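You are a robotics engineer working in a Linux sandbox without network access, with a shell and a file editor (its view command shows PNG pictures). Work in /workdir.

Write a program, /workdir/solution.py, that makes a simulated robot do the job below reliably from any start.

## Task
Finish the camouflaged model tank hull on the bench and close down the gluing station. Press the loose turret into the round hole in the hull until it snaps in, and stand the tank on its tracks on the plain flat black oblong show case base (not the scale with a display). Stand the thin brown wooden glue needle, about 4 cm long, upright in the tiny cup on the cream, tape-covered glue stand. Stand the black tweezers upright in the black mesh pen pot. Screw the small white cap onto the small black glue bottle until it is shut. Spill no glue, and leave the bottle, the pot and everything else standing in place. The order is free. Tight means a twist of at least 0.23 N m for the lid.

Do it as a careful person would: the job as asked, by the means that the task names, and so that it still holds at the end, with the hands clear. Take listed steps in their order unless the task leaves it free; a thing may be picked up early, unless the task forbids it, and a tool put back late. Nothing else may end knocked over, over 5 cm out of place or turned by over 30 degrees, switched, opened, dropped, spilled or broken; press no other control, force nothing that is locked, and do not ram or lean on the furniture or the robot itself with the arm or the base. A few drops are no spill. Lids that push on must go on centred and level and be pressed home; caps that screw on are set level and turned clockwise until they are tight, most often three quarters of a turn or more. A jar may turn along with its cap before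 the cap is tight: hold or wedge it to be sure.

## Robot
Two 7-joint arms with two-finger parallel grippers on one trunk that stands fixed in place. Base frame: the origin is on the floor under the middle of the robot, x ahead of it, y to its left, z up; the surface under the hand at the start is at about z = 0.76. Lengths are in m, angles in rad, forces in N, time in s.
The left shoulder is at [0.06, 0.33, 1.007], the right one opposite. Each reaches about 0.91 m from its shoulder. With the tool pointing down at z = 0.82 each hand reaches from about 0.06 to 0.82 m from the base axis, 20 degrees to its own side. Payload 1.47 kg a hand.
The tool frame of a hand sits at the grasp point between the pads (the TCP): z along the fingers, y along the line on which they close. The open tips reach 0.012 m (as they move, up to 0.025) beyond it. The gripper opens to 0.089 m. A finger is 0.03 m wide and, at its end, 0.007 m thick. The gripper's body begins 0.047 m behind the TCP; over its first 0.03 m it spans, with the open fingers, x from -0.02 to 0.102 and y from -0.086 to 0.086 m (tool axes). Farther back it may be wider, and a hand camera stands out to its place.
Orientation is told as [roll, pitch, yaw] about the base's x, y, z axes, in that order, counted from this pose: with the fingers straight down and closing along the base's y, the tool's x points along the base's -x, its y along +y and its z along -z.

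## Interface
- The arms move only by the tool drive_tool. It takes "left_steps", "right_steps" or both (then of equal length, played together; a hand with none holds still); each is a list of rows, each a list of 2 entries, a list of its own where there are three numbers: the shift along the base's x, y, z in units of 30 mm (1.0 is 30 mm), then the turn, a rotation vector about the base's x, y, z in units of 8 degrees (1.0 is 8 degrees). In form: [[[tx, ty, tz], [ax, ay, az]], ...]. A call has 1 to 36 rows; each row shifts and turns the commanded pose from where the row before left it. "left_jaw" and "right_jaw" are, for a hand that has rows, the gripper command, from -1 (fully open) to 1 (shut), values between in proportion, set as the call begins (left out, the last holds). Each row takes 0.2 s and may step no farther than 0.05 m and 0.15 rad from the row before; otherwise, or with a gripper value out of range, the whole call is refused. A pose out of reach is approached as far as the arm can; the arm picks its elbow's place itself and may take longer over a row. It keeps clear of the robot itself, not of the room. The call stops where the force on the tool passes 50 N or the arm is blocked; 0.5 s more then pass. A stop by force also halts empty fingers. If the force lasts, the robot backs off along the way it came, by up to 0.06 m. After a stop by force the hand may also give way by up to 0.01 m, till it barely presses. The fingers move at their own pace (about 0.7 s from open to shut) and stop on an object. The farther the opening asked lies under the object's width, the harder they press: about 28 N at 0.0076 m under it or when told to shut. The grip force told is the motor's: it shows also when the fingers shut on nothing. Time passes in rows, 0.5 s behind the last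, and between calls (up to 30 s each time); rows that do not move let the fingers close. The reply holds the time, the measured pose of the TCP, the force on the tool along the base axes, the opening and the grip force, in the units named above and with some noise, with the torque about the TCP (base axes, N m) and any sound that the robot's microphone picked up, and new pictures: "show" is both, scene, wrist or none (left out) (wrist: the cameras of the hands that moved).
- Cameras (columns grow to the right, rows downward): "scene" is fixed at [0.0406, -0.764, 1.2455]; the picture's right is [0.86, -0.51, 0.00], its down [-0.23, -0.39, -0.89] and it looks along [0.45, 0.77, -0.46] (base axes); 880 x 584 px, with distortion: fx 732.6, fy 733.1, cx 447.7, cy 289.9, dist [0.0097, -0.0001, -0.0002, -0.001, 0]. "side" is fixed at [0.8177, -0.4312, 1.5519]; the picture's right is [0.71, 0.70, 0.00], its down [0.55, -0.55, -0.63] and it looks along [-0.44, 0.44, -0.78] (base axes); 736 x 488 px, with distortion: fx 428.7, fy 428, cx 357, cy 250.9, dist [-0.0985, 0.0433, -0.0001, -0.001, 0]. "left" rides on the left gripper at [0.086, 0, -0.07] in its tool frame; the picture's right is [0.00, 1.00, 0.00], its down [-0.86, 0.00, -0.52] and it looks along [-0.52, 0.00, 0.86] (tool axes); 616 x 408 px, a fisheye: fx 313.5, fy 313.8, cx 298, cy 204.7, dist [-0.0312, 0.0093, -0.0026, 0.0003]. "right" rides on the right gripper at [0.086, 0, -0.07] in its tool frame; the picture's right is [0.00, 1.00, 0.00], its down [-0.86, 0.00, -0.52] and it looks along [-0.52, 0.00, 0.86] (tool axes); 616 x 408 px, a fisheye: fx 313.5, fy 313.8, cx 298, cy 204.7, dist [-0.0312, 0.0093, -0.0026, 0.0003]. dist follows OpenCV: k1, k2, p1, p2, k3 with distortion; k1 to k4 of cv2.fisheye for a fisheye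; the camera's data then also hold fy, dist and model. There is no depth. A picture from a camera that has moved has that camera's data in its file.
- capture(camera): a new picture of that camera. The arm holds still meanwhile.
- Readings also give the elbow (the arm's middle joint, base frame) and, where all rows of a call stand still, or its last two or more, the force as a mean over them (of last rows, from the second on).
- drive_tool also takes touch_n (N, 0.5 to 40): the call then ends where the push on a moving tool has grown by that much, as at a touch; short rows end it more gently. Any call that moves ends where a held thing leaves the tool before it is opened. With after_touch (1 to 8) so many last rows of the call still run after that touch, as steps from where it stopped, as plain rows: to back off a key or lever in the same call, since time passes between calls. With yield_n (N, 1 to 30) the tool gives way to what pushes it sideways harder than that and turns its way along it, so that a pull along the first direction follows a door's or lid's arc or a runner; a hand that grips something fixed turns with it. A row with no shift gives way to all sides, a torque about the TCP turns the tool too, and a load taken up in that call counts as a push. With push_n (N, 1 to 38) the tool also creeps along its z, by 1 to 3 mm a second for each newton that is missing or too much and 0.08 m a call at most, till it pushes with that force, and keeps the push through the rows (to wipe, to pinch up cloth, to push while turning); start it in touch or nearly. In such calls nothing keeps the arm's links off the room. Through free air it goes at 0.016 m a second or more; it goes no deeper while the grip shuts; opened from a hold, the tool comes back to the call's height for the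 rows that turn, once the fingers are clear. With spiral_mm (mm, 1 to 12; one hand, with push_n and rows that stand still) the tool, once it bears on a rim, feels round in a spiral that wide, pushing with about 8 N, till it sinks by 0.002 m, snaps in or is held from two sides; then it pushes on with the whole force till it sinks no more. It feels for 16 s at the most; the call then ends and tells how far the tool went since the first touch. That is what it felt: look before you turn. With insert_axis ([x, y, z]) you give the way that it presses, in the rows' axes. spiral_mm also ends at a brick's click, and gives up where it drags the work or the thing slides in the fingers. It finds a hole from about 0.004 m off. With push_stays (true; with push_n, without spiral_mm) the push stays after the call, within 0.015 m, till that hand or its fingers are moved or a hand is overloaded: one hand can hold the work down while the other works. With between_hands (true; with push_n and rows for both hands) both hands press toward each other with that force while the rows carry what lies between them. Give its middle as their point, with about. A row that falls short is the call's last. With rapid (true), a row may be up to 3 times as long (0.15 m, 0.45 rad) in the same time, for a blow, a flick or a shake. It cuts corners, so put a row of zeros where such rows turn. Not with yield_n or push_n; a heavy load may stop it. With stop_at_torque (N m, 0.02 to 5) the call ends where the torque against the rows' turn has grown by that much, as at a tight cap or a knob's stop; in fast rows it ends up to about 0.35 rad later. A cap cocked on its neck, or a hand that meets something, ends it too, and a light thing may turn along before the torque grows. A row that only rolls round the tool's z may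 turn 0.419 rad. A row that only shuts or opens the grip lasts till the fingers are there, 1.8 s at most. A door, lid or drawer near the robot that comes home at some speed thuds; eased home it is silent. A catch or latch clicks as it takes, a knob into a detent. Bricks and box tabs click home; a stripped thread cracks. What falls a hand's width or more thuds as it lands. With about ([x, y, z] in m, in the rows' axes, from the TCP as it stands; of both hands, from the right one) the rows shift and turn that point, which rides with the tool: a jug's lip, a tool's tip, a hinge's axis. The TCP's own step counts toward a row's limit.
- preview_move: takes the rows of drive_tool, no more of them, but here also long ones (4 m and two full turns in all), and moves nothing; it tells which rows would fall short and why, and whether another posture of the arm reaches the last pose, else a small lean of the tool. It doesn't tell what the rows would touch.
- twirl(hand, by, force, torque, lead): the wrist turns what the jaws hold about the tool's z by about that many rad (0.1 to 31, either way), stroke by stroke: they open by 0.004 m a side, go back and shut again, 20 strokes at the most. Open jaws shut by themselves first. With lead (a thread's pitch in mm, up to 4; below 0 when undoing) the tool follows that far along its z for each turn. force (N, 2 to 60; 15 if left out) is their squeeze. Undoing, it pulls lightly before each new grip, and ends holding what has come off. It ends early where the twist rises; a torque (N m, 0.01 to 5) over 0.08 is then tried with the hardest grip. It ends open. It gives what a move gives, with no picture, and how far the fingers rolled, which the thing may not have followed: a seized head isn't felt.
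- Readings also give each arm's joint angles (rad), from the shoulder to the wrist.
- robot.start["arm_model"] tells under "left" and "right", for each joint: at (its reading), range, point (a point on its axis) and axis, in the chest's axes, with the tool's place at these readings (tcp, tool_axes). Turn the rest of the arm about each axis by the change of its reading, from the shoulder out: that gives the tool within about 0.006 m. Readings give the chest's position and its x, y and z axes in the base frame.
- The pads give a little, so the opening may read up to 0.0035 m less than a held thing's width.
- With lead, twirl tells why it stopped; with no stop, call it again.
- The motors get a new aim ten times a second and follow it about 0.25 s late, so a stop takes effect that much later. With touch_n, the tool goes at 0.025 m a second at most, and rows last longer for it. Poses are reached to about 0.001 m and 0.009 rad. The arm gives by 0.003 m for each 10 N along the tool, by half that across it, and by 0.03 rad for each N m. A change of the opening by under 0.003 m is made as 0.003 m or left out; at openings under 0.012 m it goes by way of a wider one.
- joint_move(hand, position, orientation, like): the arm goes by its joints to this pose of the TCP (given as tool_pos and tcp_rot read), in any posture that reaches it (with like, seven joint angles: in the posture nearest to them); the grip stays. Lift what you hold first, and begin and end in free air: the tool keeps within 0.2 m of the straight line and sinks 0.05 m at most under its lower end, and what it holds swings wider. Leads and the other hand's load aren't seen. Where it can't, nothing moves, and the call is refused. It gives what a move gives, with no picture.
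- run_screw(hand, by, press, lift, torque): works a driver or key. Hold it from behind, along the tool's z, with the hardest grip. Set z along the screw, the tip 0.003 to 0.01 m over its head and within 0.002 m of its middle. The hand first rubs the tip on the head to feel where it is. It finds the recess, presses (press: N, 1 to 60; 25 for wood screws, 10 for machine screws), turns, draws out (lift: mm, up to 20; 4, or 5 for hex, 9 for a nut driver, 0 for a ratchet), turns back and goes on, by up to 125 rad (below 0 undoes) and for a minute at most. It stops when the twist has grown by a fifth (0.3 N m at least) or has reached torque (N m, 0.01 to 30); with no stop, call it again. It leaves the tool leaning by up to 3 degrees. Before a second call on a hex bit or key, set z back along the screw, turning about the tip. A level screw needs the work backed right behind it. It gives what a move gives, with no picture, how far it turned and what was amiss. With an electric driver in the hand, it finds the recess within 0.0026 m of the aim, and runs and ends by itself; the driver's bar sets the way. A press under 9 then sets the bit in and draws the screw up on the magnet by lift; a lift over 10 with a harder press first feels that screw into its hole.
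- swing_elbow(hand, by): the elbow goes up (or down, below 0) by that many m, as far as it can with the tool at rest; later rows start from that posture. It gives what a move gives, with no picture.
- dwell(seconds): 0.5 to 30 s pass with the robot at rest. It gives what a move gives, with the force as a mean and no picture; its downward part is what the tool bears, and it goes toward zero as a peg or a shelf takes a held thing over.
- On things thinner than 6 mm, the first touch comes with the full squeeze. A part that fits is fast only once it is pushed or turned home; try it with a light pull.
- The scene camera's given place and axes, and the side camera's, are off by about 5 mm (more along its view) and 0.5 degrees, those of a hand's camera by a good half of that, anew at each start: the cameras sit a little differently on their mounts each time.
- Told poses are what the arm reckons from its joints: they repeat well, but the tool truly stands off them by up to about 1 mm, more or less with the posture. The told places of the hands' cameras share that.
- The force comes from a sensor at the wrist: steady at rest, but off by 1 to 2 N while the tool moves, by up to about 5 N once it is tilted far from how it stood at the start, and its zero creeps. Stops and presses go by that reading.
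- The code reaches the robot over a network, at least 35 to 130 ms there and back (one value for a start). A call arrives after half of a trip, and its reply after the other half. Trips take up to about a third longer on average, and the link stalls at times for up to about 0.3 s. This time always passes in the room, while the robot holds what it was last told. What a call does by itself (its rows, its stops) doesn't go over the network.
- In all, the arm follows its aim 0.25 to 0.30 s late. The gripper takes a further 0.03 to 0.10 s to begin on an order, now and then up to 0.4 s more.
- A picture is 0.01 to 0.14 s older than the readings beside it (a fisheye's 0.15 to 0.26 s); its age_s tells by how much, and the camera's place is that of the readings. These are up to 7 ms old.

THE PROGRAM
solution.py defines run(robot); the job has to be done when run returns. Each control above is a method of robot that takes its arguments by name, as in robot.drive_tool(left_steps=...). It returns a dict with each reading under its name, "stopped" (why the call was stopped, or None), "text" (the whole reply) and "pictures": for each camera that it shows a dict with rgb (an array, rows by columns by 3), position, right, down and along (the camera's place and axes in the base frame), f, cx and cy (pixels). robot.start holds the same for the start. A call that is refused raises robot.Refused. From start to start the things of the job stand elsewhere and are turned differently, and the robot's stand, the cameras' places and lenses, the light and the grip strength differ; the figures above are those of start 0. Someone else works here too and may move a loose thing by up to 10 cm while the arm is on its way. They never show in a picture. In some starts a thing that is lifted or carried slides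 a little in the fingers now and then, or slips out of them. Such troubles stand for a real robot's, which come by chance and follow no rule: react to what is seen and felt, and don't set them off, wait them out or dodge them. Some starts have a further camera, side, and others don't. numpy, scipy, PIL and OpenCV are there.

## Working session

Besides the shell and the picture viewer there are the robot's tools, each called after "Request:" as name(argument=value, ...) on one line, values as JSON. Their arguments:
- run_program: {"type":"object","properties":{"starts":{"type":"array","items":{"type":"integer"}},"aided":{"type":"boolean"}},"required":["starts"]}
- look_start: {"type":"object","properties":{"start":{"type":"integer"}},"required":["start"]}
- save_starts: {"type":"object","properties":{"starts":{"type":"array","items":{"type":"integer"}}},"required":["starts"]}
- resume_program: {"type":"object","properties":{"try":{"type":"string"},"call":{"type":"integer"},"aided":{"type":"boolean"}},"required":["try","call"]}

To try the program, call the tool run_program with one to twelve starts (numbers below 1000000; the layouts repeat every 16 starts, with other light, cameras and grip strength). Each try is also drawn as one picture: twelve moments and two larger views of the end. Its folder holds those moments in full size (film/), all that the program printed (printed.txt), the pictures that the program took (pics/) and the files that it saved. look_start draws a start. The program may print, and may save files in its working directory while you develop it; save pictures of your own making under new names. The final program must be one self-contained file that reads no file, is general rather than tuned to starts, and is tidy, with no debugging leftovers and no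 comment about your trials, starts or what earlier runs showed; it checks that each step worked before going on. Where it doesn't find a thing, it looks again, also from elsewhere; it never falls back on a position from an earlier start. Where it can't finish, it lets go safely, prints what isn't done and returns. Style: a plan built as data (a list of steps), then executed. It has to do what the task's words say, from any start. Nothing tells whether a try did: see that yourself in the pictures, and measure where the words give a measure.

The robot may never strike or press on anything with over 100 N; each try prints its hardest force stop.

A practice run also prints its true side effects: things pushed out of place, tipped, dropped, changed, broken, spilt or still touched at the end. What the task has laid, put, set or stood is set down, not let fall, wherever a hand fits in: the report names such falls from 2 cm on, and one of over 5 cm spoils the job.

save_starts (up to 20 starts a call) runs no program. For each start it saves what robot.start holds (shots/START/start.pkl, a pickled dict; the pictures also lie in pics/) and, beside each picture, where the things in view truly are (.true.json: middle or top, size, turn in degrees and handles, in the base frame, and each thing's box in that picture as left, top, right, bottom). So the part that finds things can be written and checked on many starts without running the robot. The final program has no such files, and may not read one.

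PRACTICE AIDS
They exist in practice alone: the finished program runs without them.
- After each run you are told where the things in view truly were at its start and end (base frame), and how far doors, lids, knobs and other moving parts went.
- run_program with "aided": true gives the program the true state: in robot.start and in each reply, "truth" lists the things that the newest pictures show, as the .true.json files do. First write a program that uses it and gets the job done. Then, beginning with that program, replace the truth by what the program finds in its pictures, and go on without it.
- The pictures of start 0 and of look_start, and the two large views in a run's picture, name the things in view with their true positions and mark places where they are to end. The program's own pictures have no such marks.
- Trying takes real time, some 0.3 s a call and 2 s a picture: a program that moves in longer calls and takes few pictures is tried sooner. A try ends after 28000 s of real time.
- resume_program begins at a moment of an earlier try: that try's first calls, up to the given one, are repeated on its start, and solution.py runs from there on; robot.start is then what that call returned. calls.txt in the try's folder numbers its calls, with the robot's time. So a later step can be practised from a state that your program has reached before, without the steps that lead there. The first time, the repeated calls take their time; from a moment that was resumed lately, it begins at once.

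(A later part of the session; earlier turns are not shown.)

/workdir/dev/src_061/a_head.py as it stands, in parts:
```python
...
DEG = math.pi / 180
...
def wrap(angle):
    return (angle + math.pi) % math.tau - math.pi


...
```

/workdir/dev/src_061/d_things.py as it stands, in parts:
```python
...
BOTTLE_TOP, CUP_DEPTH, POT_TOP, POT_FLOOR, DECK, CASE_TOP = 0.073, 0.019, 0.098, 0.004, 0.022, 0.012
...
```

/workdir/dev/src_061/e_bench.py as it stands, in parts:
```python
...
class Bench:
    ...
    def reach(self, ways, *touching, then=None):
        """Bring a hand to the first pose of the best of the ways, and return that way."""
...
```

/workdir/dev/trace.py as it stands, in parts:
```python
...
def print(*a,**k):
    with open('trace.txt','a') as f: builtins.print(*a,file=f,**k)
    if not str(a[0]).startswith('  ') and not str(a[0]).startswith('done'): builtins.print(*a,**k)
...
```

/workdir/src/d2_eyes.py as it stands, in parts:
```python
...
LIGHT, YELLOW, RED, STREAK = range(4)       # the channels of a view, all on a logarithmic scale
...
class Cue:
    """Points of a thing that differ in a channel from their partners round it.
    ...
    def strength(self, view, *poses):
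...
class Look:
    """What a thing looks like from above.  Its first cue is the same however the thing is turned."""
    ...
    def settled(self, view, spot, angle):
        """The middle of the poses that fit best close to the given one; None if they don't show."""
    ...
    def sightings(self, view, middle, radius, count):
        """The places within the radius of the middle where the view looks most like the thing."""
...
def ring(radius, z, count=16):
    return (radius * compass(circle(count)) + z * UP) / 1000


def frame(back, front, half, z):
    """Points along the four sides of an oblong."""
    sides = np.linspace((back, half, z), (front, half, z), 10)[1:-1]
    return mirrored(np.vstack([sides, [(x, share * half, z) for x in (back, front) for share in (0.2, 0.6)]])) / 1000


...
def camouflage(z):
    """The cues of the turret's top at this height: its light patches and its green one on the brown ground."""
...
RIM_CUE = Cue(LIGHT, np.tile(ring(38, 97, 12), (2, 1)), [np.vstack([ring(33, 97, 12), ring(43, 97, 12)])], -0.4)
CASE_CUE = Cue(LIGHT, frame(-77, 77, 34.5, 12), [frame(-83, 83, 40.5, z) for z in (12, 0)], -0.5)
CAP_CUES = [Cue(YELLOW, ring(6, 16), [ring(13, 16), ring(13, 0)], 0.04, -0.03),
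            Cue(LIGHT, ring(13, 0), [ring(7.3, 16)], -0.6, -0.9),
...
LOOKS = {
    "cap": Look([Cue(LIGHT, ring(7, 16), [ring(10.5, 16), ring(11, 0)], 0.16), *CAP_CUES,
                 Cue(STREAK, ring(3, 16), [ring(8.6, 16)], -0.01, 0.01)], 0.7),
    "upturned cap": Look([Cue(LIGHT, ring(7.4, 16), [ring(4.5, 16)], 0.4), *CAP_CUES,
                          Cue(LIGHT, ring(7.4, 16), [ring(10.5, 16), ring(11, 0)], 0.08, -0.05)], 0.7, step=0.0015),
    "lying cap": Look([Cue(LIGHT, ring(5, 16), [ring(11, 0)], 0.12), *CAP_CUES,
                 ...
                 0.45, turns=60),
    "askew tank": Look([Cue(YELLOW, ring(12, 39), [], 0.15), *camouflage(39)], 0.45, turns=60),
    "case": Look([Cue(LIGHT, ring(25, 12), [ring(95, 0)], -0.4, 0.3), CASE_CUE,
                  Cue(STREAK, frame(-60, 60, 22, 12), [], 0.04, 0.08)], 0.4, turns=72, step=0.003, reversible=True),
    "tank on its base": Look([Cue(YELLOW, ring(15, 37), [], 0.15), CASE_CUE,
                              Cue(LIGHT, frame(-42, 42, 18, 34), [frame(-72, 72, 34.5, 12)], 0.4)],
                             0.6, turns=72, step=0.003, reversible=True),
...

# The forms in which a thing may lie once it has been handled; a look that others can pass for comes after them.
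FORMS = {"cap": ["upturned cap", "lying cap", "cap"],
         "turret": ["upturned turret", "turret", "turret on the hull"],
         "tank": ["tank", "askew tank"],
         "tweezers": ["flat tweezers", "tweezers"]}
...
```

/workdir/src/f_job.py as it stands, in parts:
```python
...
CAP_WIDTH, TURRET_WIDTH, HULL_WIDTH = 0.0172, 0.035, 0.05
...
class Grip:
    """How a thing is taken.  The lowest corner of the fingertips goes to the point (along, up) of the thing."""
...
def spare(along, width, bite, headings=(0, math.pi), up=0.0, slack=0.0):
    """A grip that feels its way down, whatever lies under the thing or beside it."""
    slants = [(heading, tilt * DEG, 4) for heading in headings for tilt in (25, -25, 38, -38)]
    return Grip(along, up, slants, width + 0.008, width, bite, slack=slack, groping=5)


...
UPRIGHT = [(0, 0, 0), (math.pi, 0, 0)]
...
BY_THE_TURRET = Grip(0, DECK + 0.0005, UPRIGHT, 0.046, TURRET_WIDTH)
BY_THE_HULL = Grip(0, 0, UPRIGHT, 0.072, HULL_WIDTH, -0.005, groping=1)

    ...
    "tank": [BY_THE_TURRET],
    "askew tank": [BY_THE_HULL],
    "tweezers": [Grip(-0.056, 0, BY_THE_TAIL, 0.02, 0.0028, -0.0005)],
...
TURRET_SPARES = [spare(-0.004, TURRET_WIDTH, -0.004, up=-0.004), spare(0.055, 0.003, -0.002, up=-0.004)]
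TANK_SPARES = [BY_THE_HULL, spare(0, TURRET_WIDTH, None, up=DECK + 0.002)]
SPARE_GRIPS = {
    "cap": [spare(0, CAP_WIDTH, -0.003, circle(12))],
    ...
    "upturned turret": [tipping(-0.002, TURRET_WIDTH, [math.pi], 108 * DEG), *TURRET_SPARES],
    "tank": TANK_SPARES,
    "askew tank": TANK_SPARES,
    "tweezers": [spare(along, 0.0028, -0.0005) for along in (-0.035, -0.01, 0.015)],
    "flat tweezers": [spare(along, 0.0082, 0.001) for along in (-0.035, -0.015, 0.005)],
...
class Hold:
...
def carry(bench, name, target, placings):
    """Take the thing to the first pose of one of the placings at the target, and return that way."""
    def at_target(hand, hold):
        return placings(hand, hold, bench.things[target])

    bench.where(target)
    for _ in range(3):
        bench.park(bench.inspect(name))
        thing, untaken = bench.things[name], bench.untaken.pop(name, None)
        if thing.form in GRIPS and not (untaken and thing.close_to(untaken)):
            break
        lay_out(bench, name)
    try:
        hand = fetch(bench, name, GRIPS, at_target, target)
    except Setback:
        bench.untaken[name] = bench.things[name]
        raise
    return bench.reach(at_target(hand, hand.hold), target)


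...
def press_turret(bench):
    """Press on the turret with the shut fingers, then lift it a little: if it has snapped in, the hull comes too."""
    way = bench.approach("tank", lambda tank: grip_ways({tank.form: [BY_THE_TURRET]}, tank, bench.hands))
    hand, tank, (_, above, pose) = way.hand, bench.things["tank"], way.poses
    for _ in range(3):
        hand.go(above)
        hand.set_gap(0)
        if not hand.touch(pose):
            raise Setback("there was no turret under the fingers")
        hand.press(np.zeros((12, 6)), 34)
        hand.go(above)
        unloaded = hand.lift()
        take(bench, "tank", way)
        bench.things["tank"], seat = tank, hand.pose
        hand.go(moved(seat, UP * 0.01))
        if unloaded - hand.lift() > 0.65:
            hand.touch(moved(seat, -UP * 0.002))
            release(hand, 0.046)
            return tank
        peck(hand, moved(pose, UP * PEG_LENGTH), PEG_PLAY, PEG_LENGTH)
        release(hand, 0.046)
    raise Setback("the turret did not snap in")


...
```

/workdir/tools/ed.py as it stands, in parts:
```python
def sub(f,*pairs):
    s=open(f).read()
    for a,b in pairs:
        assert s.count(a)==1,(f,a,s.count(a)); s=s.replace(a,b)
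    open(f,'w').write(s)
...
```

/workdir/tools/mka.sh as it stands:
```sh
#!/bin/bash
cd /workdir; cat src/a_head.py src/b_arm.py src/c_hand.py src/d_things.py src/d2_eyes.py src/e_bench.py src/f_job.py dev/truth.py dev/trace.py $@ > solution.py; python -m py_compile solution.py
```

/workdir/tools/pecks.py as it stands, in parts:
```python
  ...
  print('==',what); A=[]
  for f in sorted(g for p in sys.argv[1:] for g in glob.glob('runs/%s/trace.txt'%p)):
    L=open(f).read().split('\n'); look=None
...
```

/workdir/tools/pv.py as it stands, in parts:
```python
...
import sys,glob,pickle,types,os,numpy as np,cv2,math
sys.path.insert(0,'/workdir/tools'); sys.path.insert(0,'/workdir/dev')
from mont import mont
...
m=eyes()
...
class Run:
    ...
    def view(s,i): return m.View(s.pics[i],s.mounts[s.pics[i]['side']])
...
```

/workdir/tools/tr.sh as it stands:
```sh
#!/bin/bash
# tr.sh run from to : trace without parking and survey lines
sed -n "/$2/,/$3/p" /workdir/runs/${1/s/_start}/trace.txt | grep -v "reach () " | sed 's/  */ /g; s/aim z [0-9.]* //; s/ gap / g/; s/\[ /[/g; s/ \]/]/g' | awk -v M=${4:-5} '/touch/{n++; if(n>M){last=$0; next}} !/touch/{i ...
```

```bash
cd /workdir; for s in 50 52; do echo == $s; tools/tr.sh 067s$s 'UPTURNED' 'zzz' 2 | cut -c1-140; done; echo == 51;  tools/tr.sh 067s51 'UPTURNED' 'zzz' 2 | cut -c1-140
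```

```text
== 50
UPTURNED
 located [14] upturned turret 0.74 [0.47 0.2543] -89
 handy cpu 1.5 [(-11.3, 0.46, 0.18, 91), (-10.8, 0.45, 0.24, -44), (-9.8, 0.39, 0.26, 1), (-9.3, 0.45, 0.46, -89), (-9.1, 0.46, 0.18, 136), 
 reach ('turret',) left [0.4695 0.2924 0.8261] [-89. 31.] -> [0.4707 0.1966 0.7851] [-89. 25.] cost 4.0 cpu 3.2 t 178
 located [15] upturned turret 0.70 [0.4698 0.2538] -89
 touch True [0.4704 0.1965 0.7893] [-89. 25.] F [0.6 -0.3 -0.4] g0.0105
 shut left 0.0027 [0.4706 0.1963 0.7913] [-89. 25.] F [0.4 -0.1 -0.9]
 touch True [0.492 0.1998 0.7908] [-45. 25.] F [0.7 0. -0.6] g0.0027
 located [16] upturned turret 0.73 [0.4514 0.2406] -45
 handy cpu 1.4 [(-11.4, 0.46, 0.18, 90), (-11.2, 0.45, 0.24, -45), (-9.9, 0.39, 0.26, 0), (-9.5, 0.45, 0.24, 180), (-9.4, 0.46, 0.18, 135), 
 reach ('turret',) left [0.4782 0.2137 0.8261] [135. 31.] -> [0.4619 0.23 0.7858] [135. 66.] cost -14.0 cpu 1.0 t 218
 located [17] upturned turret 0.80 [0.4512 0.2396] -45
 touch False [0.4611 0.2285 0.7864] [135. 66.] F [0.7 0.8 1.4] g0.0467
 shut left 0.0348 [0.4611 0.2286 0.7866] [135. 66.] F [0.7 0.7 1.5]
 touch True [0.4271 0.2593 0.7936] [135. -41.] F [0.9 -0.1 -0.1] g0.0348
 located [18] ['upturned turret', 'turret', 'turret on the hull'] [[], [0.6, 0.2], []] None
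 found turret 0.88 [0.4146 0.2703] 131
 located [29] turret 1.00 [0.4177 0.2698] 132
 located [30] hull 0.83 [0.3928 0.0522] 175
 reach ('turret',) left [0.3924 0.2982 0.8301] [312. 31.] -> [0.4177 0.2698 0.7942] [312. 0.] cost 0.0 cpu 0.3 t 322
 located [31] turret 1.00 [0.4182 0.2693] 132
 touch False [0.4177 0.2689 0.7933] [-48. 0.] F [0.4 0.1 0.1] g0.0416
 shut left 0.0351 [0.4176 0.2688 0.7934] [-48. 0.] F [0.5 0.3 -0.1]
 reach ('hull',) left [0.3928 0.0522 0.8274] [-5. 0.] -> [0.3928 0.0522 0.8164] [-5. 0.] cost 0.0 cpu 0.1 t 337
 touch True [0.3938 0.0466 0.8148] [-5. 0.] F [0.4 0.2 0.] g0.0351
 peck [0.3924 0.0519 0.8126] [-5. 0.] dF 0.2
 touch True [0.3926 0.0523 0.8101] [-5. 0.] F [0.3 0.3 0.3] g0.0351
 located [32] tank 0.69 [0.3924 0.052] 177
done: set the turret into the hull
 reach ('tank',) left [0.355 0.0555 0.8261] [355. 31.] -> [0.3928 0.0522 0.8077] [355. 0.] cost 0.0 cpu 0.2 t 362
 located [33] tank 0.74 [0.3928 0.0521] 176
 shut left 0.0 [0.3933 0.0523 0.8427] [-4. -0.] F [0.6 0.3 0.]
 touch True [0.3933 0.0522 0.8187] [-4. -0.] F [0.3 0.2 0.8] g0.0
 heard snap t 372
 lift 34.52
 press [0.3954 0.0509 0.8176] [-4. 0.] F [0.8 1.2 9.2]
 lift -0.13
 touch False [0.3941 0.0531 0.8073] [-4. 0.] F [0.7 0.3 0.] g0.0459
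 shut left 0.0359 [0.394 0.053 0.8075] [-4. 0.] F [0.5 0.2 0.]
 lift -1.04
 touch True [0.394 0.0529 0.8075] [-4. 1.] F [0.8 0. 0.2] g0.0359
 located [34] tank 0.72 [0.3947 0.0525] 178
done: press the turret home
 located [35] tank 0.70 [0.3944 0.0528] 178
 posture off [0.76 -0.15 0.62 2.92 2.04 -0.5 -0.74] [0.11 -0.31 1.19 2.84 2.4 -0.35 -1.14]
 located [36] case 0.95 [0.304 0.1906] -13
 reach ('tank',) left [0.3564 0.0539 0.8261] [358. 31.] -> [0.3944 0.0528 0.8077] [358. 0.] cost 0.0 cpu 0.2 t 430
 located [37] tank 0.75 [0.3947 0.0526] 179
 touch False [0.395 0.0522 0.8071] [-2. 0.] F [0.8 0.1 0.3] g0.0459
 shut left 0.0359 [0.3949 0.0522 0.8072] [-2. 0.] F [0.9 0.1 0.5]
 reach ('case',) left [0.2937 0.1448 0.8402] [1. 0.] -> [0.2937 0.1448 0.8192] [1. 0.] cost 0.1 cpu 0.1 t 442
ASKEW
 found askew tank 0.80 [0.2907 0.1339] 179
 located [48] tank 0.49 [0.291 0.1352] 180
 located [49] case 0.54 [0.305 0.1929] -13
 reach ('tank',) left [0.329 0.1352 0.8261] [180. 31.] -> [0.291 0.1352 0.8077] [180. 0.] cost 0.0 cpu 0.2 t 530
 located [50] tank 0.49 [0.2912 0.1349] 181
 touch True [0.2909 0.1348 0.8183] [-179. 0.] F [0.2 0. 1.] g0.0464
 shut left 0.0189 [0.2915 0.1339 0.8239] [-179. -0.] F [-1.8 1.3 13.7]
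 STOPPED drive_tool stopped in row 3 (left hand): the held thing left the tool; the commanded pose is now the measured one [0.2908 0.1387 0.
 heard pop t 541
setback, stand the tank on the show case base: the tank slipped out of the fingers
 located [51] ['tank on its base'] [[]] None
 located [52] ['tank on its base'] [[]] None
 located [53] ['tank on its base'] [[]] None
setback, stand the tank on the show case base: no tank on its base is to be seen
 found askew tank 0.82 [0.2924 0.1371] 173
 located [64] askew tank 0.73 [0.2919 0.1381] 173
 located [65] case 0.48 [0.3051 0.1919] -13
 reach ('tank',) right [0.3296 0.1335 0.8261] [173. 31.] -> [0.2919 0.1381 0.7852] [173. 0.] cost 1.0 cpu 0.1 t 652
 located [66] askew tank 0.71 [0.2908 0.1365] 173
 touch True [0.2926 0.1367 0.7898] [172. 0.] F [-0.1 -0.7 0.5] g0.0721
 shut right 0.0537 [0.2924 0.1365 0.7946] [172. -0.] F [-0.1 -0.4 -0.2]
 reach ('case',) right [0.3066 0.1916 0.8245] [167. -0.] -> [0.3066 0.1916 0.8035] [167. -0.] cost 0.1 cpu 0.1 t 666
 touch True [0.3067 0.1912 0.8065] [168. -0.] F [0.2 0.1 -0.1] g0.0537
 located [67] tank on its base 0.88 [0.3031 0.1911] -12
done: stand the tank on the show case base
{'press the turret home', 'stand the tank on the show case base', 'set the turret into the hull'}
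== 52
UPTURNED
 located [14] upturned turret 0.61 [0.4984 0.1268] -91
 handy cpu 1.4 [(-10.2, 0.5, 0.15, 89), (-9.4, 0.5, 0.15, -91), (-8.9, 0.69, 0.0, 89), (-8.0, 0.48, 0.09, 89), (-7.3, 0.5, 0.15, -46), (-6.7
 reach ('turret',) left [0.4975 0.0888 0.8261] [89. 31.] -> [0.498 0.1118 0.7858] [89. 66.] cost -14.0 cpu 1.3 t 182
 located [15] upturned turret 0.68 [0.4983 0.1262] -91
 touch False [0.4976 0.1118 0.7854] [89. 66.] F [0.5 0.1 -0.4] g0.0473
 shut left 0.0351 [0.4976 0.1119 0.7855] [89. 66.] F [0.3 0.2 -0.1]
 touch True [0.5013 0.1805 0.7931] [89. -42.] F [-0.1 -0.1 1.4] g0.0351
 located [16] turret 0.99 [0.5012 0.1847] 88
 located [17] hull 1.00 [0.411 0.0993] -71
 reach ('turret',) left [0.5026 0.2227 0.8301] [268. 31.] -> [0.5012 0.1847 0.7942] [268. 0.] cost 0.0 cpu 0.2 t 226
 located [18] turret 0.99 [0.501 0.186] 88
 touch False [0.5002 0.1848 0.7954] [-92. 0.] F [0.2 0. 0.5] g0.0424
 shut left 0.0348 [0.5003 0.1849 0.7953] [-92. 0.] F [0.2 0.1 0.6]
 reach ('hull',) left [0.4106 0.1004 0.8293] [-251. 0.] -> [0.4106 0.1004 0.8183] [-251. 0.] cost 0.0 cpu 0.1 t 243
 touch True [0.4156 0.103 0.8162] [109. -0.] F [0. 0.1 0.6] g0.0348
 peck [0.4101 0.1002 0.816] [109. 0.] dF 5.7
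 peck [0.4113 0.1007 0.8139] [109. 0.] dF 0.0
 touch True [0.4106 0.1003 0.8114] [109. 0.] F [-0.1 0.3 0.8] g0.0348
 located [19] tank 0.84 [0.4113 0.0993] -70
done: set the turret into the hull
 reach ('tank',) left [0.4233 0.0634 0.8261] [109. 31.] -> [0.411 0.0993 0.8077] [109. 0.] cost 0.0 cpu 0.2 t 270
 located [20] tank 0.79 [0.4111 0.0996] -70
 shut left 0.0 [0.4117 0.0993 0.8431] [110. 0.] F [0. 0.1 0.5]
 touch True [0.4126 0.0983 0.8189] [110. 0.] F [0.1 0.3 1.4] g0.0
 heard snap t 281
 lift 33.21
 press [0.4147 0.0969 0.8176] [110. -0.] F [0.3 1.5 12.9]
 lift 0.32
 touch False [0.4107 0.0995 0.8077] [110. -1.] F [0. 0. 0.2] g0.0455
 shut left 0.0356 [0.4108 0.0995 0.808] [110. -1.] F [-0.1 -0.1 0.3]
 lift -0.66
 touch True [0.4107 0.0995 0.8083] [110. -1.] F [-0.2 0. 0.6] g0.0356
 located [21] tank 0.79 [0.4116 0.0975] -69
done: press the turret home
 located [22] tank 0.80 [0.4115 0.0973] -69
 located [23] case 0.97 [0.3815 0.2205] -0
 reach ('tank',) left [0.4248 0.0617 0.8261] [111. 31.] -> [0.4115 0.0973 0.8077] [111. 0.] cost 0.0 cpu 0.2 t 330
 located [24] tank 0.79 [0.4115 0.0975] -69
 touch False [0.4117 0.0964 0.8099] [111. 0.] F [0. 0.2 0.4] g0.046
 shut left 0.0348 [0.4116 0.0964 0.8098] [111. 0.] F [0. 0.1 0.3]
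 reach ('case',) left [0.3804 0.1733 0.8421] [14. 0.] -> [0.3804 0.1733 0.8211] [14. 0.] cost 0.1 cpu 0.1 t 345
ASKEW
 found tank 0.61 [0.3843 0.1637] -175
 located [35] tank 0.46 [0.3845 0.1645] -169
 located [36] case 0.72 [0.3816 0.2242] 4
 reach ('tank',) left [0.3472 0.1572 0.8261] [11. 31.] -> [0.3845 0.1645 0.8077] [11. 0.] cost 0.0 cpu 0.5 t 436
 located [37] tank 0.47 [0.3846 0.1643] -169
 touch True [0.3851 0.1641 0.8181] [11. -0.] F [0. 0.4 1.3] g0.0463
 shut left 0.0177 [0.3881 0.1621 0.8249] [11. 0.] F [-0.7 1.2 12.8]
 heard pop t 448
setback, stand the tank on the show case base: the tank slipped out of the fingers
 located [38] ['tank on its base'] [[]] None
 located [39] ['tank on its base'] [[]] None
 located [40] ['tank on its base'] [[]] None
setback, stand the tank on the show case base: no tank on its base is to be seen
 found ['tank', 'askew tank'] 0.47 None
 found ['tank', 'askew tank'] 0.47 None
 found ['tank', 'askew tank'] 0.47 None
setback, stand the tank on the show case base: nowhere to be seen: tank
set()
== 51
UPTURNED
 located [14] upturned turret 0.87 [0.6912 0.1035] 89
 handy cpu 1.8 [(-11.2, 0.69, 0.08, 224), (-11.2, 0.69, 0.08, 179), (-11.0, 0.69, 0.08, 89), (-10.6, 0.64, 0.04, 134), (-10.3, 0.69, 0.0, 17
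 reach ('turret',) right [0.6904 0.0655 0.8261] [89. 31.] -> [0.691 0.0957 0.785] [89. 38.] cost 4.0 cpu 4.4 t 198
 located [15] upturned turret 0.79 [0.6898 0.104] 89
 touch True [0.6917 0.0955 0.7877] [89. 38.] F [0.2 -0.5 0.4] g0.0432
 shut right 0.0356 [0.6906 0.0958 0.7918] [89. 38.] F [0.2 -0.4 0.]
 touch True [0.6888 0.0718 0.7918] [89. 38.] F [0.3 -0.3 0.6] g0.0356
 located [16] upturned turret 0.86 [0.6883 0.0799] 89
 handy cpu 1.5 [(-11.4, 0.69, 0.08, 179), (-11.4, 0.69, 0.08, 224), (-11.2, 0.69, 0.08, 89), (-10.8, 0.68, 0.02, 179), (-10.6, 0.68, 0.02, 1
 reach ('turret',) right [0.6877 0.0419 0.8261] [89. 31.] -> [0.6882 0.072 0.785] [89. 38.] cost 4.0 cpu 1.2 t 236
 located [17] upturned turret 0.75 [0.6884 0.0799] 89
 touch True [0.6901 0.0717 0.7879] [89. 38.] F [0.3 -0.6 0.7] g0.0428
 shut right 0.0356 [0.6898 0.0714 0.7917] [89. 38.] F [0.1 -0.3 0.2]
 touch True [0.6786 0.0097 0.792] [89. 38.] F [0.7 0.1 0.6] g0.0356
 located [18] upturned turret 0.86 [0.678 0.0188] 90
 handy cpu 1.6 [(-11.4, 0.68, 0.02, 180), (-11.3, 0.68, 0.02, 135), (-11.2, 0.68, 0.02, 90), (-10.9, 0.68, 0.02, 225), (-10.8, 0.69, 0.08, 1
 reach ('turret',) right [0.6779 -0.0192 0.8261] [90. 31.] -> [0.678 0.011 0.785] [90. 38.] cost 4.0 cpu 1.2 t 271
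 located [19] upturned turret 0.88 [0.678 0.0185] 90
 touch True [0.678 0.0103 0.788] [90. 38.] F [0.3 -0.4 0.8] g0.0432
 shut right 0.0356 [0.6774 0.0101 0.792] [90. 38.] F [0.4 -0.1 0.]
 touch True [0.6886 0.0716 0.7921] [90. 38.] F [0.2 0. 0.5] g0.0356
setback, set the turret into the hull: no arm can get there
 located [20] upturned turret 0.81 [0.6902 0.0806] 89
 handy cpu 1.5 [(-11.4, 0.69, 0.08, 179), (-11.3, 0.69, 0.08, 224), (-11.3, 0.69, 0.08, 89), (-10.8, 0.68, 0.02, 179), (-10.7, 0.68, 0.02, 1
 reach ('turret',) left [0.6908 0.1186 0.8261] [269. 31.] -> [0.6901 0.0739 0.7851] [269. 25.] cost 4.0 cpu 4.2 t 324
 located [21] upturned turret 0.77 [0.6904 0.0815] 89
 touch True [0.6917 0.074 0.7877] [-91. 25.] F [0. 0.2 0.1] g0.0432
 shut left 0.0356 [0.6916 0.0741 0.792] [-91. 25.] F [-0.1 0.1 -0.8]
 touch True [0.6975 0.0799 0.7927] [-1. 25.] F [-0.3 0. -0.6] g0.0356
 located [22] upturned turret 0.85 [0.6908 0.0799] 180
 handy cpu 1.6 [(-11.4, 0.69, 0.08, 450), (-11.3, 0.69, 0.08, 180), (-11.2, 0.69, 0.08, 225), (-10.8, 0.68, 0.02, 495), (-10.8, 0.68, 0.02, 
 reach ('turret',) right [0.6528 0.0798 0.8261] [360. 31.] -> [0.6758 0.0799 0.7858] [360. 66.] cost -14.0 cpu 1.2 t 368
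 located [23] upturned turret 0.86 [0.6901 0.079] 180
 touch False [0.6755 0.0798 0.7865] [0. 66.] F [0. -0.3 -0.4] g0.0472
 shut right 0.0347 [0.6755 0.0801 0.7868] [0. 67.] F [-0.3 -0.7 1.9]
 touch True [0.6907 0.0491 0.792] [-90. -42.] F [0.6 0. 0.4] g0.0347
 located [24] turret 0.99 [0.6921 0.0465] -90
 located [25] hull 1.00 [0.3703 0.1285] 3
 reach ('turret',) left [0.692 0.0845 0.8301] [-90. 31.] -> [0.6921 0.0465 0.7942] [-90. 0.] cost 0.0 cpu 0.4 t 434
 located [26] turret 0.99 [0.6926 0.0453] -90
 touch False [0.6922 0.0466 0.7942] [-90. 0.] F [-0.2 -0.1 -0.5] g0.0419
 shut left 0.0347 [0.6923 0.0466 0.7943] [-90. 0.] F [-0.2 -0.2 -0.5]
 reach ('hull',) left [0.3689 0.1285 0.8283] [3. 0.] -> [0.3689 0.1285 0.8173] [3. 0.] cost 0.0 cpu 0.1 t 448
 touch True [0.369 0.1223 0.8157] [3. 0.] F [-0.1 0.2 -0.7] g0.0347
 peck [0.3689 0.1285 0.8156] [3. 0.] dF 5.2
 peck [0.3693 0.1281 0.8156] [3. 0.] dF 4.5
 peck [0.3675 0.1287 0.8159] [3. 0.] dF 4.7
 peck [0.3694 0.1306 0.8158] [3. 0.] dF 5.4
 peck [0.3682 0.1266 0.8159] [3. 0.] dF 5.1
 peck [0.3713 0.1287 0.8156] [3. 0.] dF 4.0
 peck [0.3697 0.127 0.8142] [3. 0.] dF 0.2
 touch True [0.3691 0.1272 0.8112] [3. 0.] F [-0.1 0.1 -0.3] g0.0347
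 located [27] tank 0.85 [0.3711 0.128] 4
done: set the turret into the hull
 reach ('tank',) right [0.3323 0.1266 0.8261] [3. 31.] -> [0.3703 0.1285 0.8077] [3. 0.] cost 0.0 cpu 0.2 t 488
 located [28] tank 0.80 [0.3708 0.1278] 5
 shut right 0.0 [0.3704 0.1278 0.8436] [4. 0.] F [0.3 0. -0.5]
 touch True [0.3701 0.1278 0.8185] [4. 0.] F [0.1 0. 0.2] g0.0
 heard snap t 499
 lift 34.06
 press [0.3728 0.1312 0.8172] [5. 0.] F [-0.4 -1.4 15.9]
 lift -0.28
 touch False [0.3711 0.1273 0.8084] [5. 0.] F [0.2 0.1 -0.2] g0.0464
 shut right 0.0353 [0.3708 0.1268 0.8089] [5. 0.] F [0.4 0.3 0.]
 lift -1.24
 touch False [0.3709 0.1277 0.8089] [5. 0.] F [1.1 -0.5 1.4] g0.0353
 located [29] tank 0.88 [0.3727 0.1273] 6
done: press the turret home
 located [30] tank 0.80 [0.3722 0.1279] 5
 located [31] case 1.00 [0.3322 0.2214] 1
 reach ('tank',) right [0.3343 0.1247 0.8261] [5. 31.] -> [0.3722 0.1279 0.8077] [5. 0.] cost 0.0 cpu 0.2 t 549
 located [32] tank 0.85 [0.3725 0.1276] 6
 touch False [0.3729 0.1278 0.8081] [6. -0.] F [0.2 0.1 -0.2] g0.0461
 shut right 0.0356 [0.3729 0.1278 0.8081] [6. -0.] F [0.2 -0.1 -0.1]
 reach ('case',) right [0.333 0.1745 0.8411] [15. -0.] -> [0.333 0.1745 0.8201] [15. -0.] cost 0.1 cpu 0.1 t 561
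ASKEW
 found askew tank 0.90 [0.3334 0.1656] 13
 located [43] tank 0.50 [0.3322 0.1667] 15
 located [44] case 0.80 [0.3323 0.2214] -1
 reach ('tank',) right [0.2956 0.1567 0.8261] [15. 31.] -> [0.3322 0.1667 0.8077] [15. 0.] cost 0.0 cpu 0.2 t 642
 located [45] askew tank 0.78 [0.3334 0.1657] 14
 located [46] tank 0.46 [0.3324 0.1662] 17
 reach ('tank',) right [0.296 0.1552 0.8261] [17. 31.] -> [0.3324 0.1662 0.8077] [17. 0.] cost 2.0 cpu 0.1 t 664
 located [47] askew tank 0.73 [0.3333 0.1658] 15
 located [48] askew tank 0.78 [0.3334 0.1656] 14
 reach ('tank',) right [0.2966 0.1561 0.8261] [14. 31.] -> [0.3334 0.1656 0.7852] [14. 0.] cost 1.0 cpu 0.1 t 685
 located [49] askew tank 0.76 [0.3335 0.1657] 15
 touch True [0.3357 0.1651 0.7899] [15. 0.] F [-0.1 -0.3 0.1] g0.072
 shut right 0.0536 [0.3357 0.1655 0.7957] [15. 0.] F [-0.2 -0.4 1.8]
 reach ('case',) right [0.3343 0.2214 0.8255] [-0. 0.] -> [0.3343 0.2214 0.8045] [-0. 0.] cost 0.1 cpu 0.1 t 698
 touch True [0.3326 0.2223 0.8075] [-0. -0.] F [-0.1 0.2 -0.2] g0.0536
 located [50] tank on its base 0.99 [0.3318 0.2203] 1
done: stand the tank on the show case base
{'press the turret home', 'stand the tank on the show case base', 'set the turret into the hull'}
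```

```bash
cd /workdir; export OMP_NUM_THREADS=1; grep -l "heard.*pop" runs/*/trace.txt runs/*/printed.txt; cat > /tmp/t6.py <<'E'
import sys; sys.path.insert(0,'/workdir/tools')
from pv import *
Ls={z:m.Look([m.Cue(m.YELLOW,m.ring(12,z),[],0.15),*m.camouflage(z)],0.45,turns=60) for z in (37,39,44)}
res={}
for path in sorted(glob.glob('runs/061_start5[0-9]'))[:7]+sorted(glob.glob('runs/067*')):
    r=Run(path); n=0
    for line in open(path+'/trace.txt'):
        w=line.replace('tank on its base','onbase').replace('askew tank','askew').replace('[',' ').replace(']',' ').split()
        if w[:1]==['located'] and w[2] in('tank','onbase','askew') and w[3][0] in '01':
            k=w[2] if w[2]!='tank' or float(w[3])>0.6 else 'askew'
            if k=='tank':
                n+=1
                if n%3: continue
            v=r.view(int(w[1])); row=[]
            for z,L in Ls.items():
                S=L.sightings(v,complex(float(w[4]),float(w[5])),0.03,3); row+=[S[0].score if S else 0, np.degrees(m.wrap(2*(S[0].angle-float(w[6])*m.DEG))/2) if S else 99]
            res.setdefault(k,[]).append(row)
for k,a in res.items():
    a=np.array(a); print(k,len(a),'min',a[:,::2].min(0).round(2),'med',np.median(a[:,::2],0).round(2),'max angle',abs(a[:,1::2]).max(0).round())
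E
python3 /tmp/t6.py
```

```text
runs/067_start50/trace.txt
runs/067_start52/trace.txt
tank 9 min [0.71 0.66 0.31] med [0.76 0.73 0.46] max angle [ 3.  3. 66.]
onbase 8 min [0.77 0.78 0.77] med [0.83 0.83 0.83] max angle [4. 4. 4.]
askew 12 min [0.73 0.72 0.57] med [0.77 0.75 0.62] max angle [3. 3. 3.]
```

```bash
cd /workdir; python3 - <<'E'
import sys; sys.path.insert(0,'tools')
from ed import sub
sub('src/d2_eyes.py',('''"askew tank": Look([Cue(YELLOW, ring(12, 39), [], 0.15), *camouflage(39)], 0.45, turns=60),''',
'''"fallen tank": Look([Cue(YELLOW, ring(12, 40), [], 0.15), *camouflage(40)], 0.42, turns=60),'''),
('"tank": ["tank", "askew tank"],','"tank": ["fallen tank"],'))
sub('src/f_job.py',('''    "askew tank": [BY_THE_HULL],''','''    "fallen tank": [BY_THE_HULL],           # it may lie askew, and the fingers would prise its turret off'''),
('''    "tank": TANK_SPARES,
    "askew tank": TANK_SPARES,
''','''    "tank": [BY_THE_HULL],
    "fallen tank": [BY_THE_HULL],
'''),
('''TANK_SPARES = [BY_THE_HULL, spare(0, TURRET_WIDTH, None, up=DECK + 0.002)]
''',''),
('''BY_THE_HULL = Grip(0, 0, UPRIGHT, 0.072, HULL_WIDTH, -0.005, groping=1)''',
'''BY_THE_HULL = Grip(0, 0.003, UPRIGHT + [(heading, tilt * DEG, 3) for heading in (0, math.pi) for tilt in (25, -25)],
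                   0.072, HULL_WIDTH, -0.005, groping=1)'''),
('''        bench.things["tank"], seat = tank, hand.pose
''','''        bench.things["tank"], bench.forms["tank"], seat = tank, ["tank"], hand.pose
'''))
E
grep -n "def press_turret" -A26 src/f_job.py
```

```text
372:def press_turret(bench):
373-    """Press on the turret with the shut fingers, then lift it a little: if it has snapped in, the hull comes too."""
374-    way = bench.approach("tank", lambda tank: grip_ways({tank.form: [BY_THE_TURRET]}, tank, bench.hands))
375-    hand, tank, (_, above, pose) = way.hand, bench.things["tank"], way.poses
376-    for _ in range(3):
377-        hand.go(above)
378-        hand.set_gap(0)
379-        if not hand.touch(pose):
380-            raise Setback("there was no turret under the fingers")
381-        hand.press(np.zeros((12, 6)), 34)
382-        hand.go(above)
383-        unloaded = hand.lift()
384-        take(bench, "tank", way)
385-        bench.things["tank"], bench.forms["tank"], seat = tank, ["tank"], hand.pose
386-        hand.go(moved(seat, UP * 0.01))
387-        if unloaded - hand.lift() > 0.65:
388-            hand.touch(moved(seat, -UP * 0.002))
389-            release(hand, 0.046)
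390-            return tank
391-        peck(hand, moved(pose, UP * PEG_LENGTH), PEG_PLAY, PEG_LENGTH)
392-        release(hand, 0.046)
393-    raise Setback("the turret did not snap in")
394-
395-
396-def stand_tank(bench):
397-    """Set the tank down in the middle of the show case base."""
398-    def placings(hand, hold, case):
```

```bash
cd /workdir; export OMP_NUM_THREADS=1; cat > /tmp/t7.py <<'E'
import sys; sys.path.insert(0,'/workdir/tools')
from pv import *
L=m.LOOKS['case']
for path in sorted(glob.glob('runs/061_start5[0-9]'))[:6]+sorted(glob.glob('runs/067*')):
    r=Run(path); n=0
    for line in open(path+'/trace.txt'):
        w=line.replace('tank on its base','onbase').replace('[',' ').replace(']',' ').split()
        if w[:1]==['located'] and w[2] in('onbase','case') and w[3][0] in '01':
            v=r.view(int(w[1])); c=complex(float(w[4]),float(w[5])); S=L.sightings(v,c,0.03,3); s=L.settled(v,c,float(w[6])*m.DEG)
            print(path[-10:],w[2],[round(x.score,2) for x in S],np.round([q.strength(v,np.array([c]),np.array([float(w[6])*m.DEG]),L.foot)[0] for q in L.cues],2))
E
python3 /tmp/t7.py
```

```text
61_start50 case [0.82, 0.82, 0.69] [0.88 0.9  1.  ]
61_start50 onbase [0.38, 0.36, 0.36] [0.65 0.88 0.34]
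61_start51 case [0.97, 0.97, 0.67] [0.94 1.   1.  ]
61_start51 onbase [0.62, 0.62, 0.47] [0.92 1.   0.46]
61_start52 case [1.0, 1.0, 0.72] [1. 1. 1.]
61_start52 onbase [0.64, 0.64, 0.62] [0.89 1.   0.44]
61_start54 case [1.0, 1.0, 0.74] [1. 1. 1.]
61_start54 onbase [0.63, 0.63, 0.4] [0.94 1.   0.27]
61_start55 case [1.0, 1.0, 0.66] [1.   0.95 1.  ]
61_start55 onbase [0.5, 0.5, 0.34] [0.89 0.96 0.23]
67_start50 case [0.95, 0.95, 0.71] [1.   0.89 1.  ]
67_start50 case [0.53, 0.53, 0.51] [0.81 0.71 0.91]
67_start50 case [0.47, 0.47, 0.43] [0.78 0.63 0.93]
67_start50 onbase [0.44, 0.44, 0.41] [0.64 0.85 0.45]
67_start51 case [1.0, 1.0, 0.72] [1. 1. 1.]
67_start51 case [0.8, 0.8, 0.55] [1.   0.82 0.96]
67_start51 onbase [0.83, 0.83, 0.54] [0.92 1.   0.73]
67_start52 case [0.97, 0.97, 0.69] [1.   0.96 1.  ]
67_start52 case [0.74, 0.74, 0.59] [0.98 0.71 1.  ]
```

```bash
cd /workdir; export OMP_NUM_THREADS=1; python3 - <<'E'
import sys; sys.path.insert(0,'tools')
from ed import sub
sub('src/d2_eyes.py',('''CASE_CUE = Cue(LIGHT, frame(-77, 77, 34.5, 12), [frame(-83, 83, 40.5, z) for z in (12, 0)], -0.5)
''','''CASE_CUES = [Cue(LIGHT, ring(25, 12), [ring(95, 0)], -0.4, 0.3),
             Cue(LIGHT, frame(-77, 77, 34.5, 12), [frame(-83, 83, 40.5, z) for z in (12, 0)], -0.5)]
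'''),
('''    "case": Look([Cue(LIGHT, ring(25, 12), [ring(95, 0)], -0.4, 0.3), CASE_CUE,
                  Cue(STREAK, frame(-60, 60, 22, 12), [], 0.04, 0.08)], 0.4, turns=72, step=0.003, reversible=True),
''','''    "case": Look([*CASE_CUES, Cue(STREAK, frame(-60, 60, 22, 12), [], 0.04, 0.08)],
                 0.4, turns=72, step=0.003, reversible=True),
    "laden case": Look(CASE_CUES, 0.4, turns=72, step=0.003, reversible=True),
'''),
('0.15), CASE_CUE,\n','0.15), CASE_CUES[1],\n'),
('''# The forms in which a thing may lie once it has been handled; a look that others can pass for comes after them.''',
'''# The forms that a thing may have once it has been worked on; a look that others can pass for comes after them.'''),
('''         "tank": ["fallen tank"],
''','''         "tank": ["fallen tank"],
         "case": ["case", "laden case"],
'''))
sub('src/f_job.py',('''        raise
    return bench.reach(at_target(hand, hand.hold), target)''','''        raise
    bench.forms[target] = FORMS.get(target, [target])
    return bench.reach(at_target(hand, hand.hold), target)'''))
E
sed -i "s/L=m.LOOKS\['case'\]/L=m.LOOKS['laden case']/; s/\[round(x.score,2) for x in S\]/[(round(x.score,2),round(abs(x.spot-c)*1e3)) for x in S]/" /tmp/t7.py; python3 /tmp/t7.py | grep -v "61_start5. case"; tools/mka.sh; awk 'length>120' src/*
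```

```text
61_start50 onbase [(0.58, 1), (0.58, 1), (0.46, 20)] [0.65 0.88]
61_start51 onbase [(0.93, 1), (0.93, 1), (0.57, 19)] [0.92 1.  ]
61_start52 onbase [(0.9, 0), (0.9, 0), (0.52, 21)] [0.89 1.  ]
61_start54 onbase [(0.95, 0), (0.95, 0), (0.7, 4)] [0.94 1.  ]
61_start55 onbase [(0.87, 1), (0.87, 1), (0.43, 26)] [0.89 0.96]
67_start50 case [(0.95, 0), (0.95, 0), (0.73, 12)] [1.   0.89]
67_start50 case [(0.62, 20), (0.62, 20), (0.59, 0)] [0.81 0.71]
67_start50 case [(0.54, 1), (0.54, 1), (0.46, 22)] [0.78 0.63]
67_start50 onbase [(0.59, 1), (0.59, 1), (0.47, 23)] [0.64 0.85]
67_start51 case [(1.0, 0), (1.0, 0), (0.73, 21)] [1. 1.]
67_start51 case [(0.83, 0), (0.83, 0), (0.6, 10)] [1.   0.82]
67_start51 onbase [(0.97, 1), (0.97, 1), (0.63, 6)] [0.92 1.  ]
67_start52 case [(0.97, 0), (0.97, 0), (0.73, 31)] [1.   0.96]
67_start52 case [(0.84, 3), (0.84, 3), (0.58, 19)] [0.98 0.71]
```

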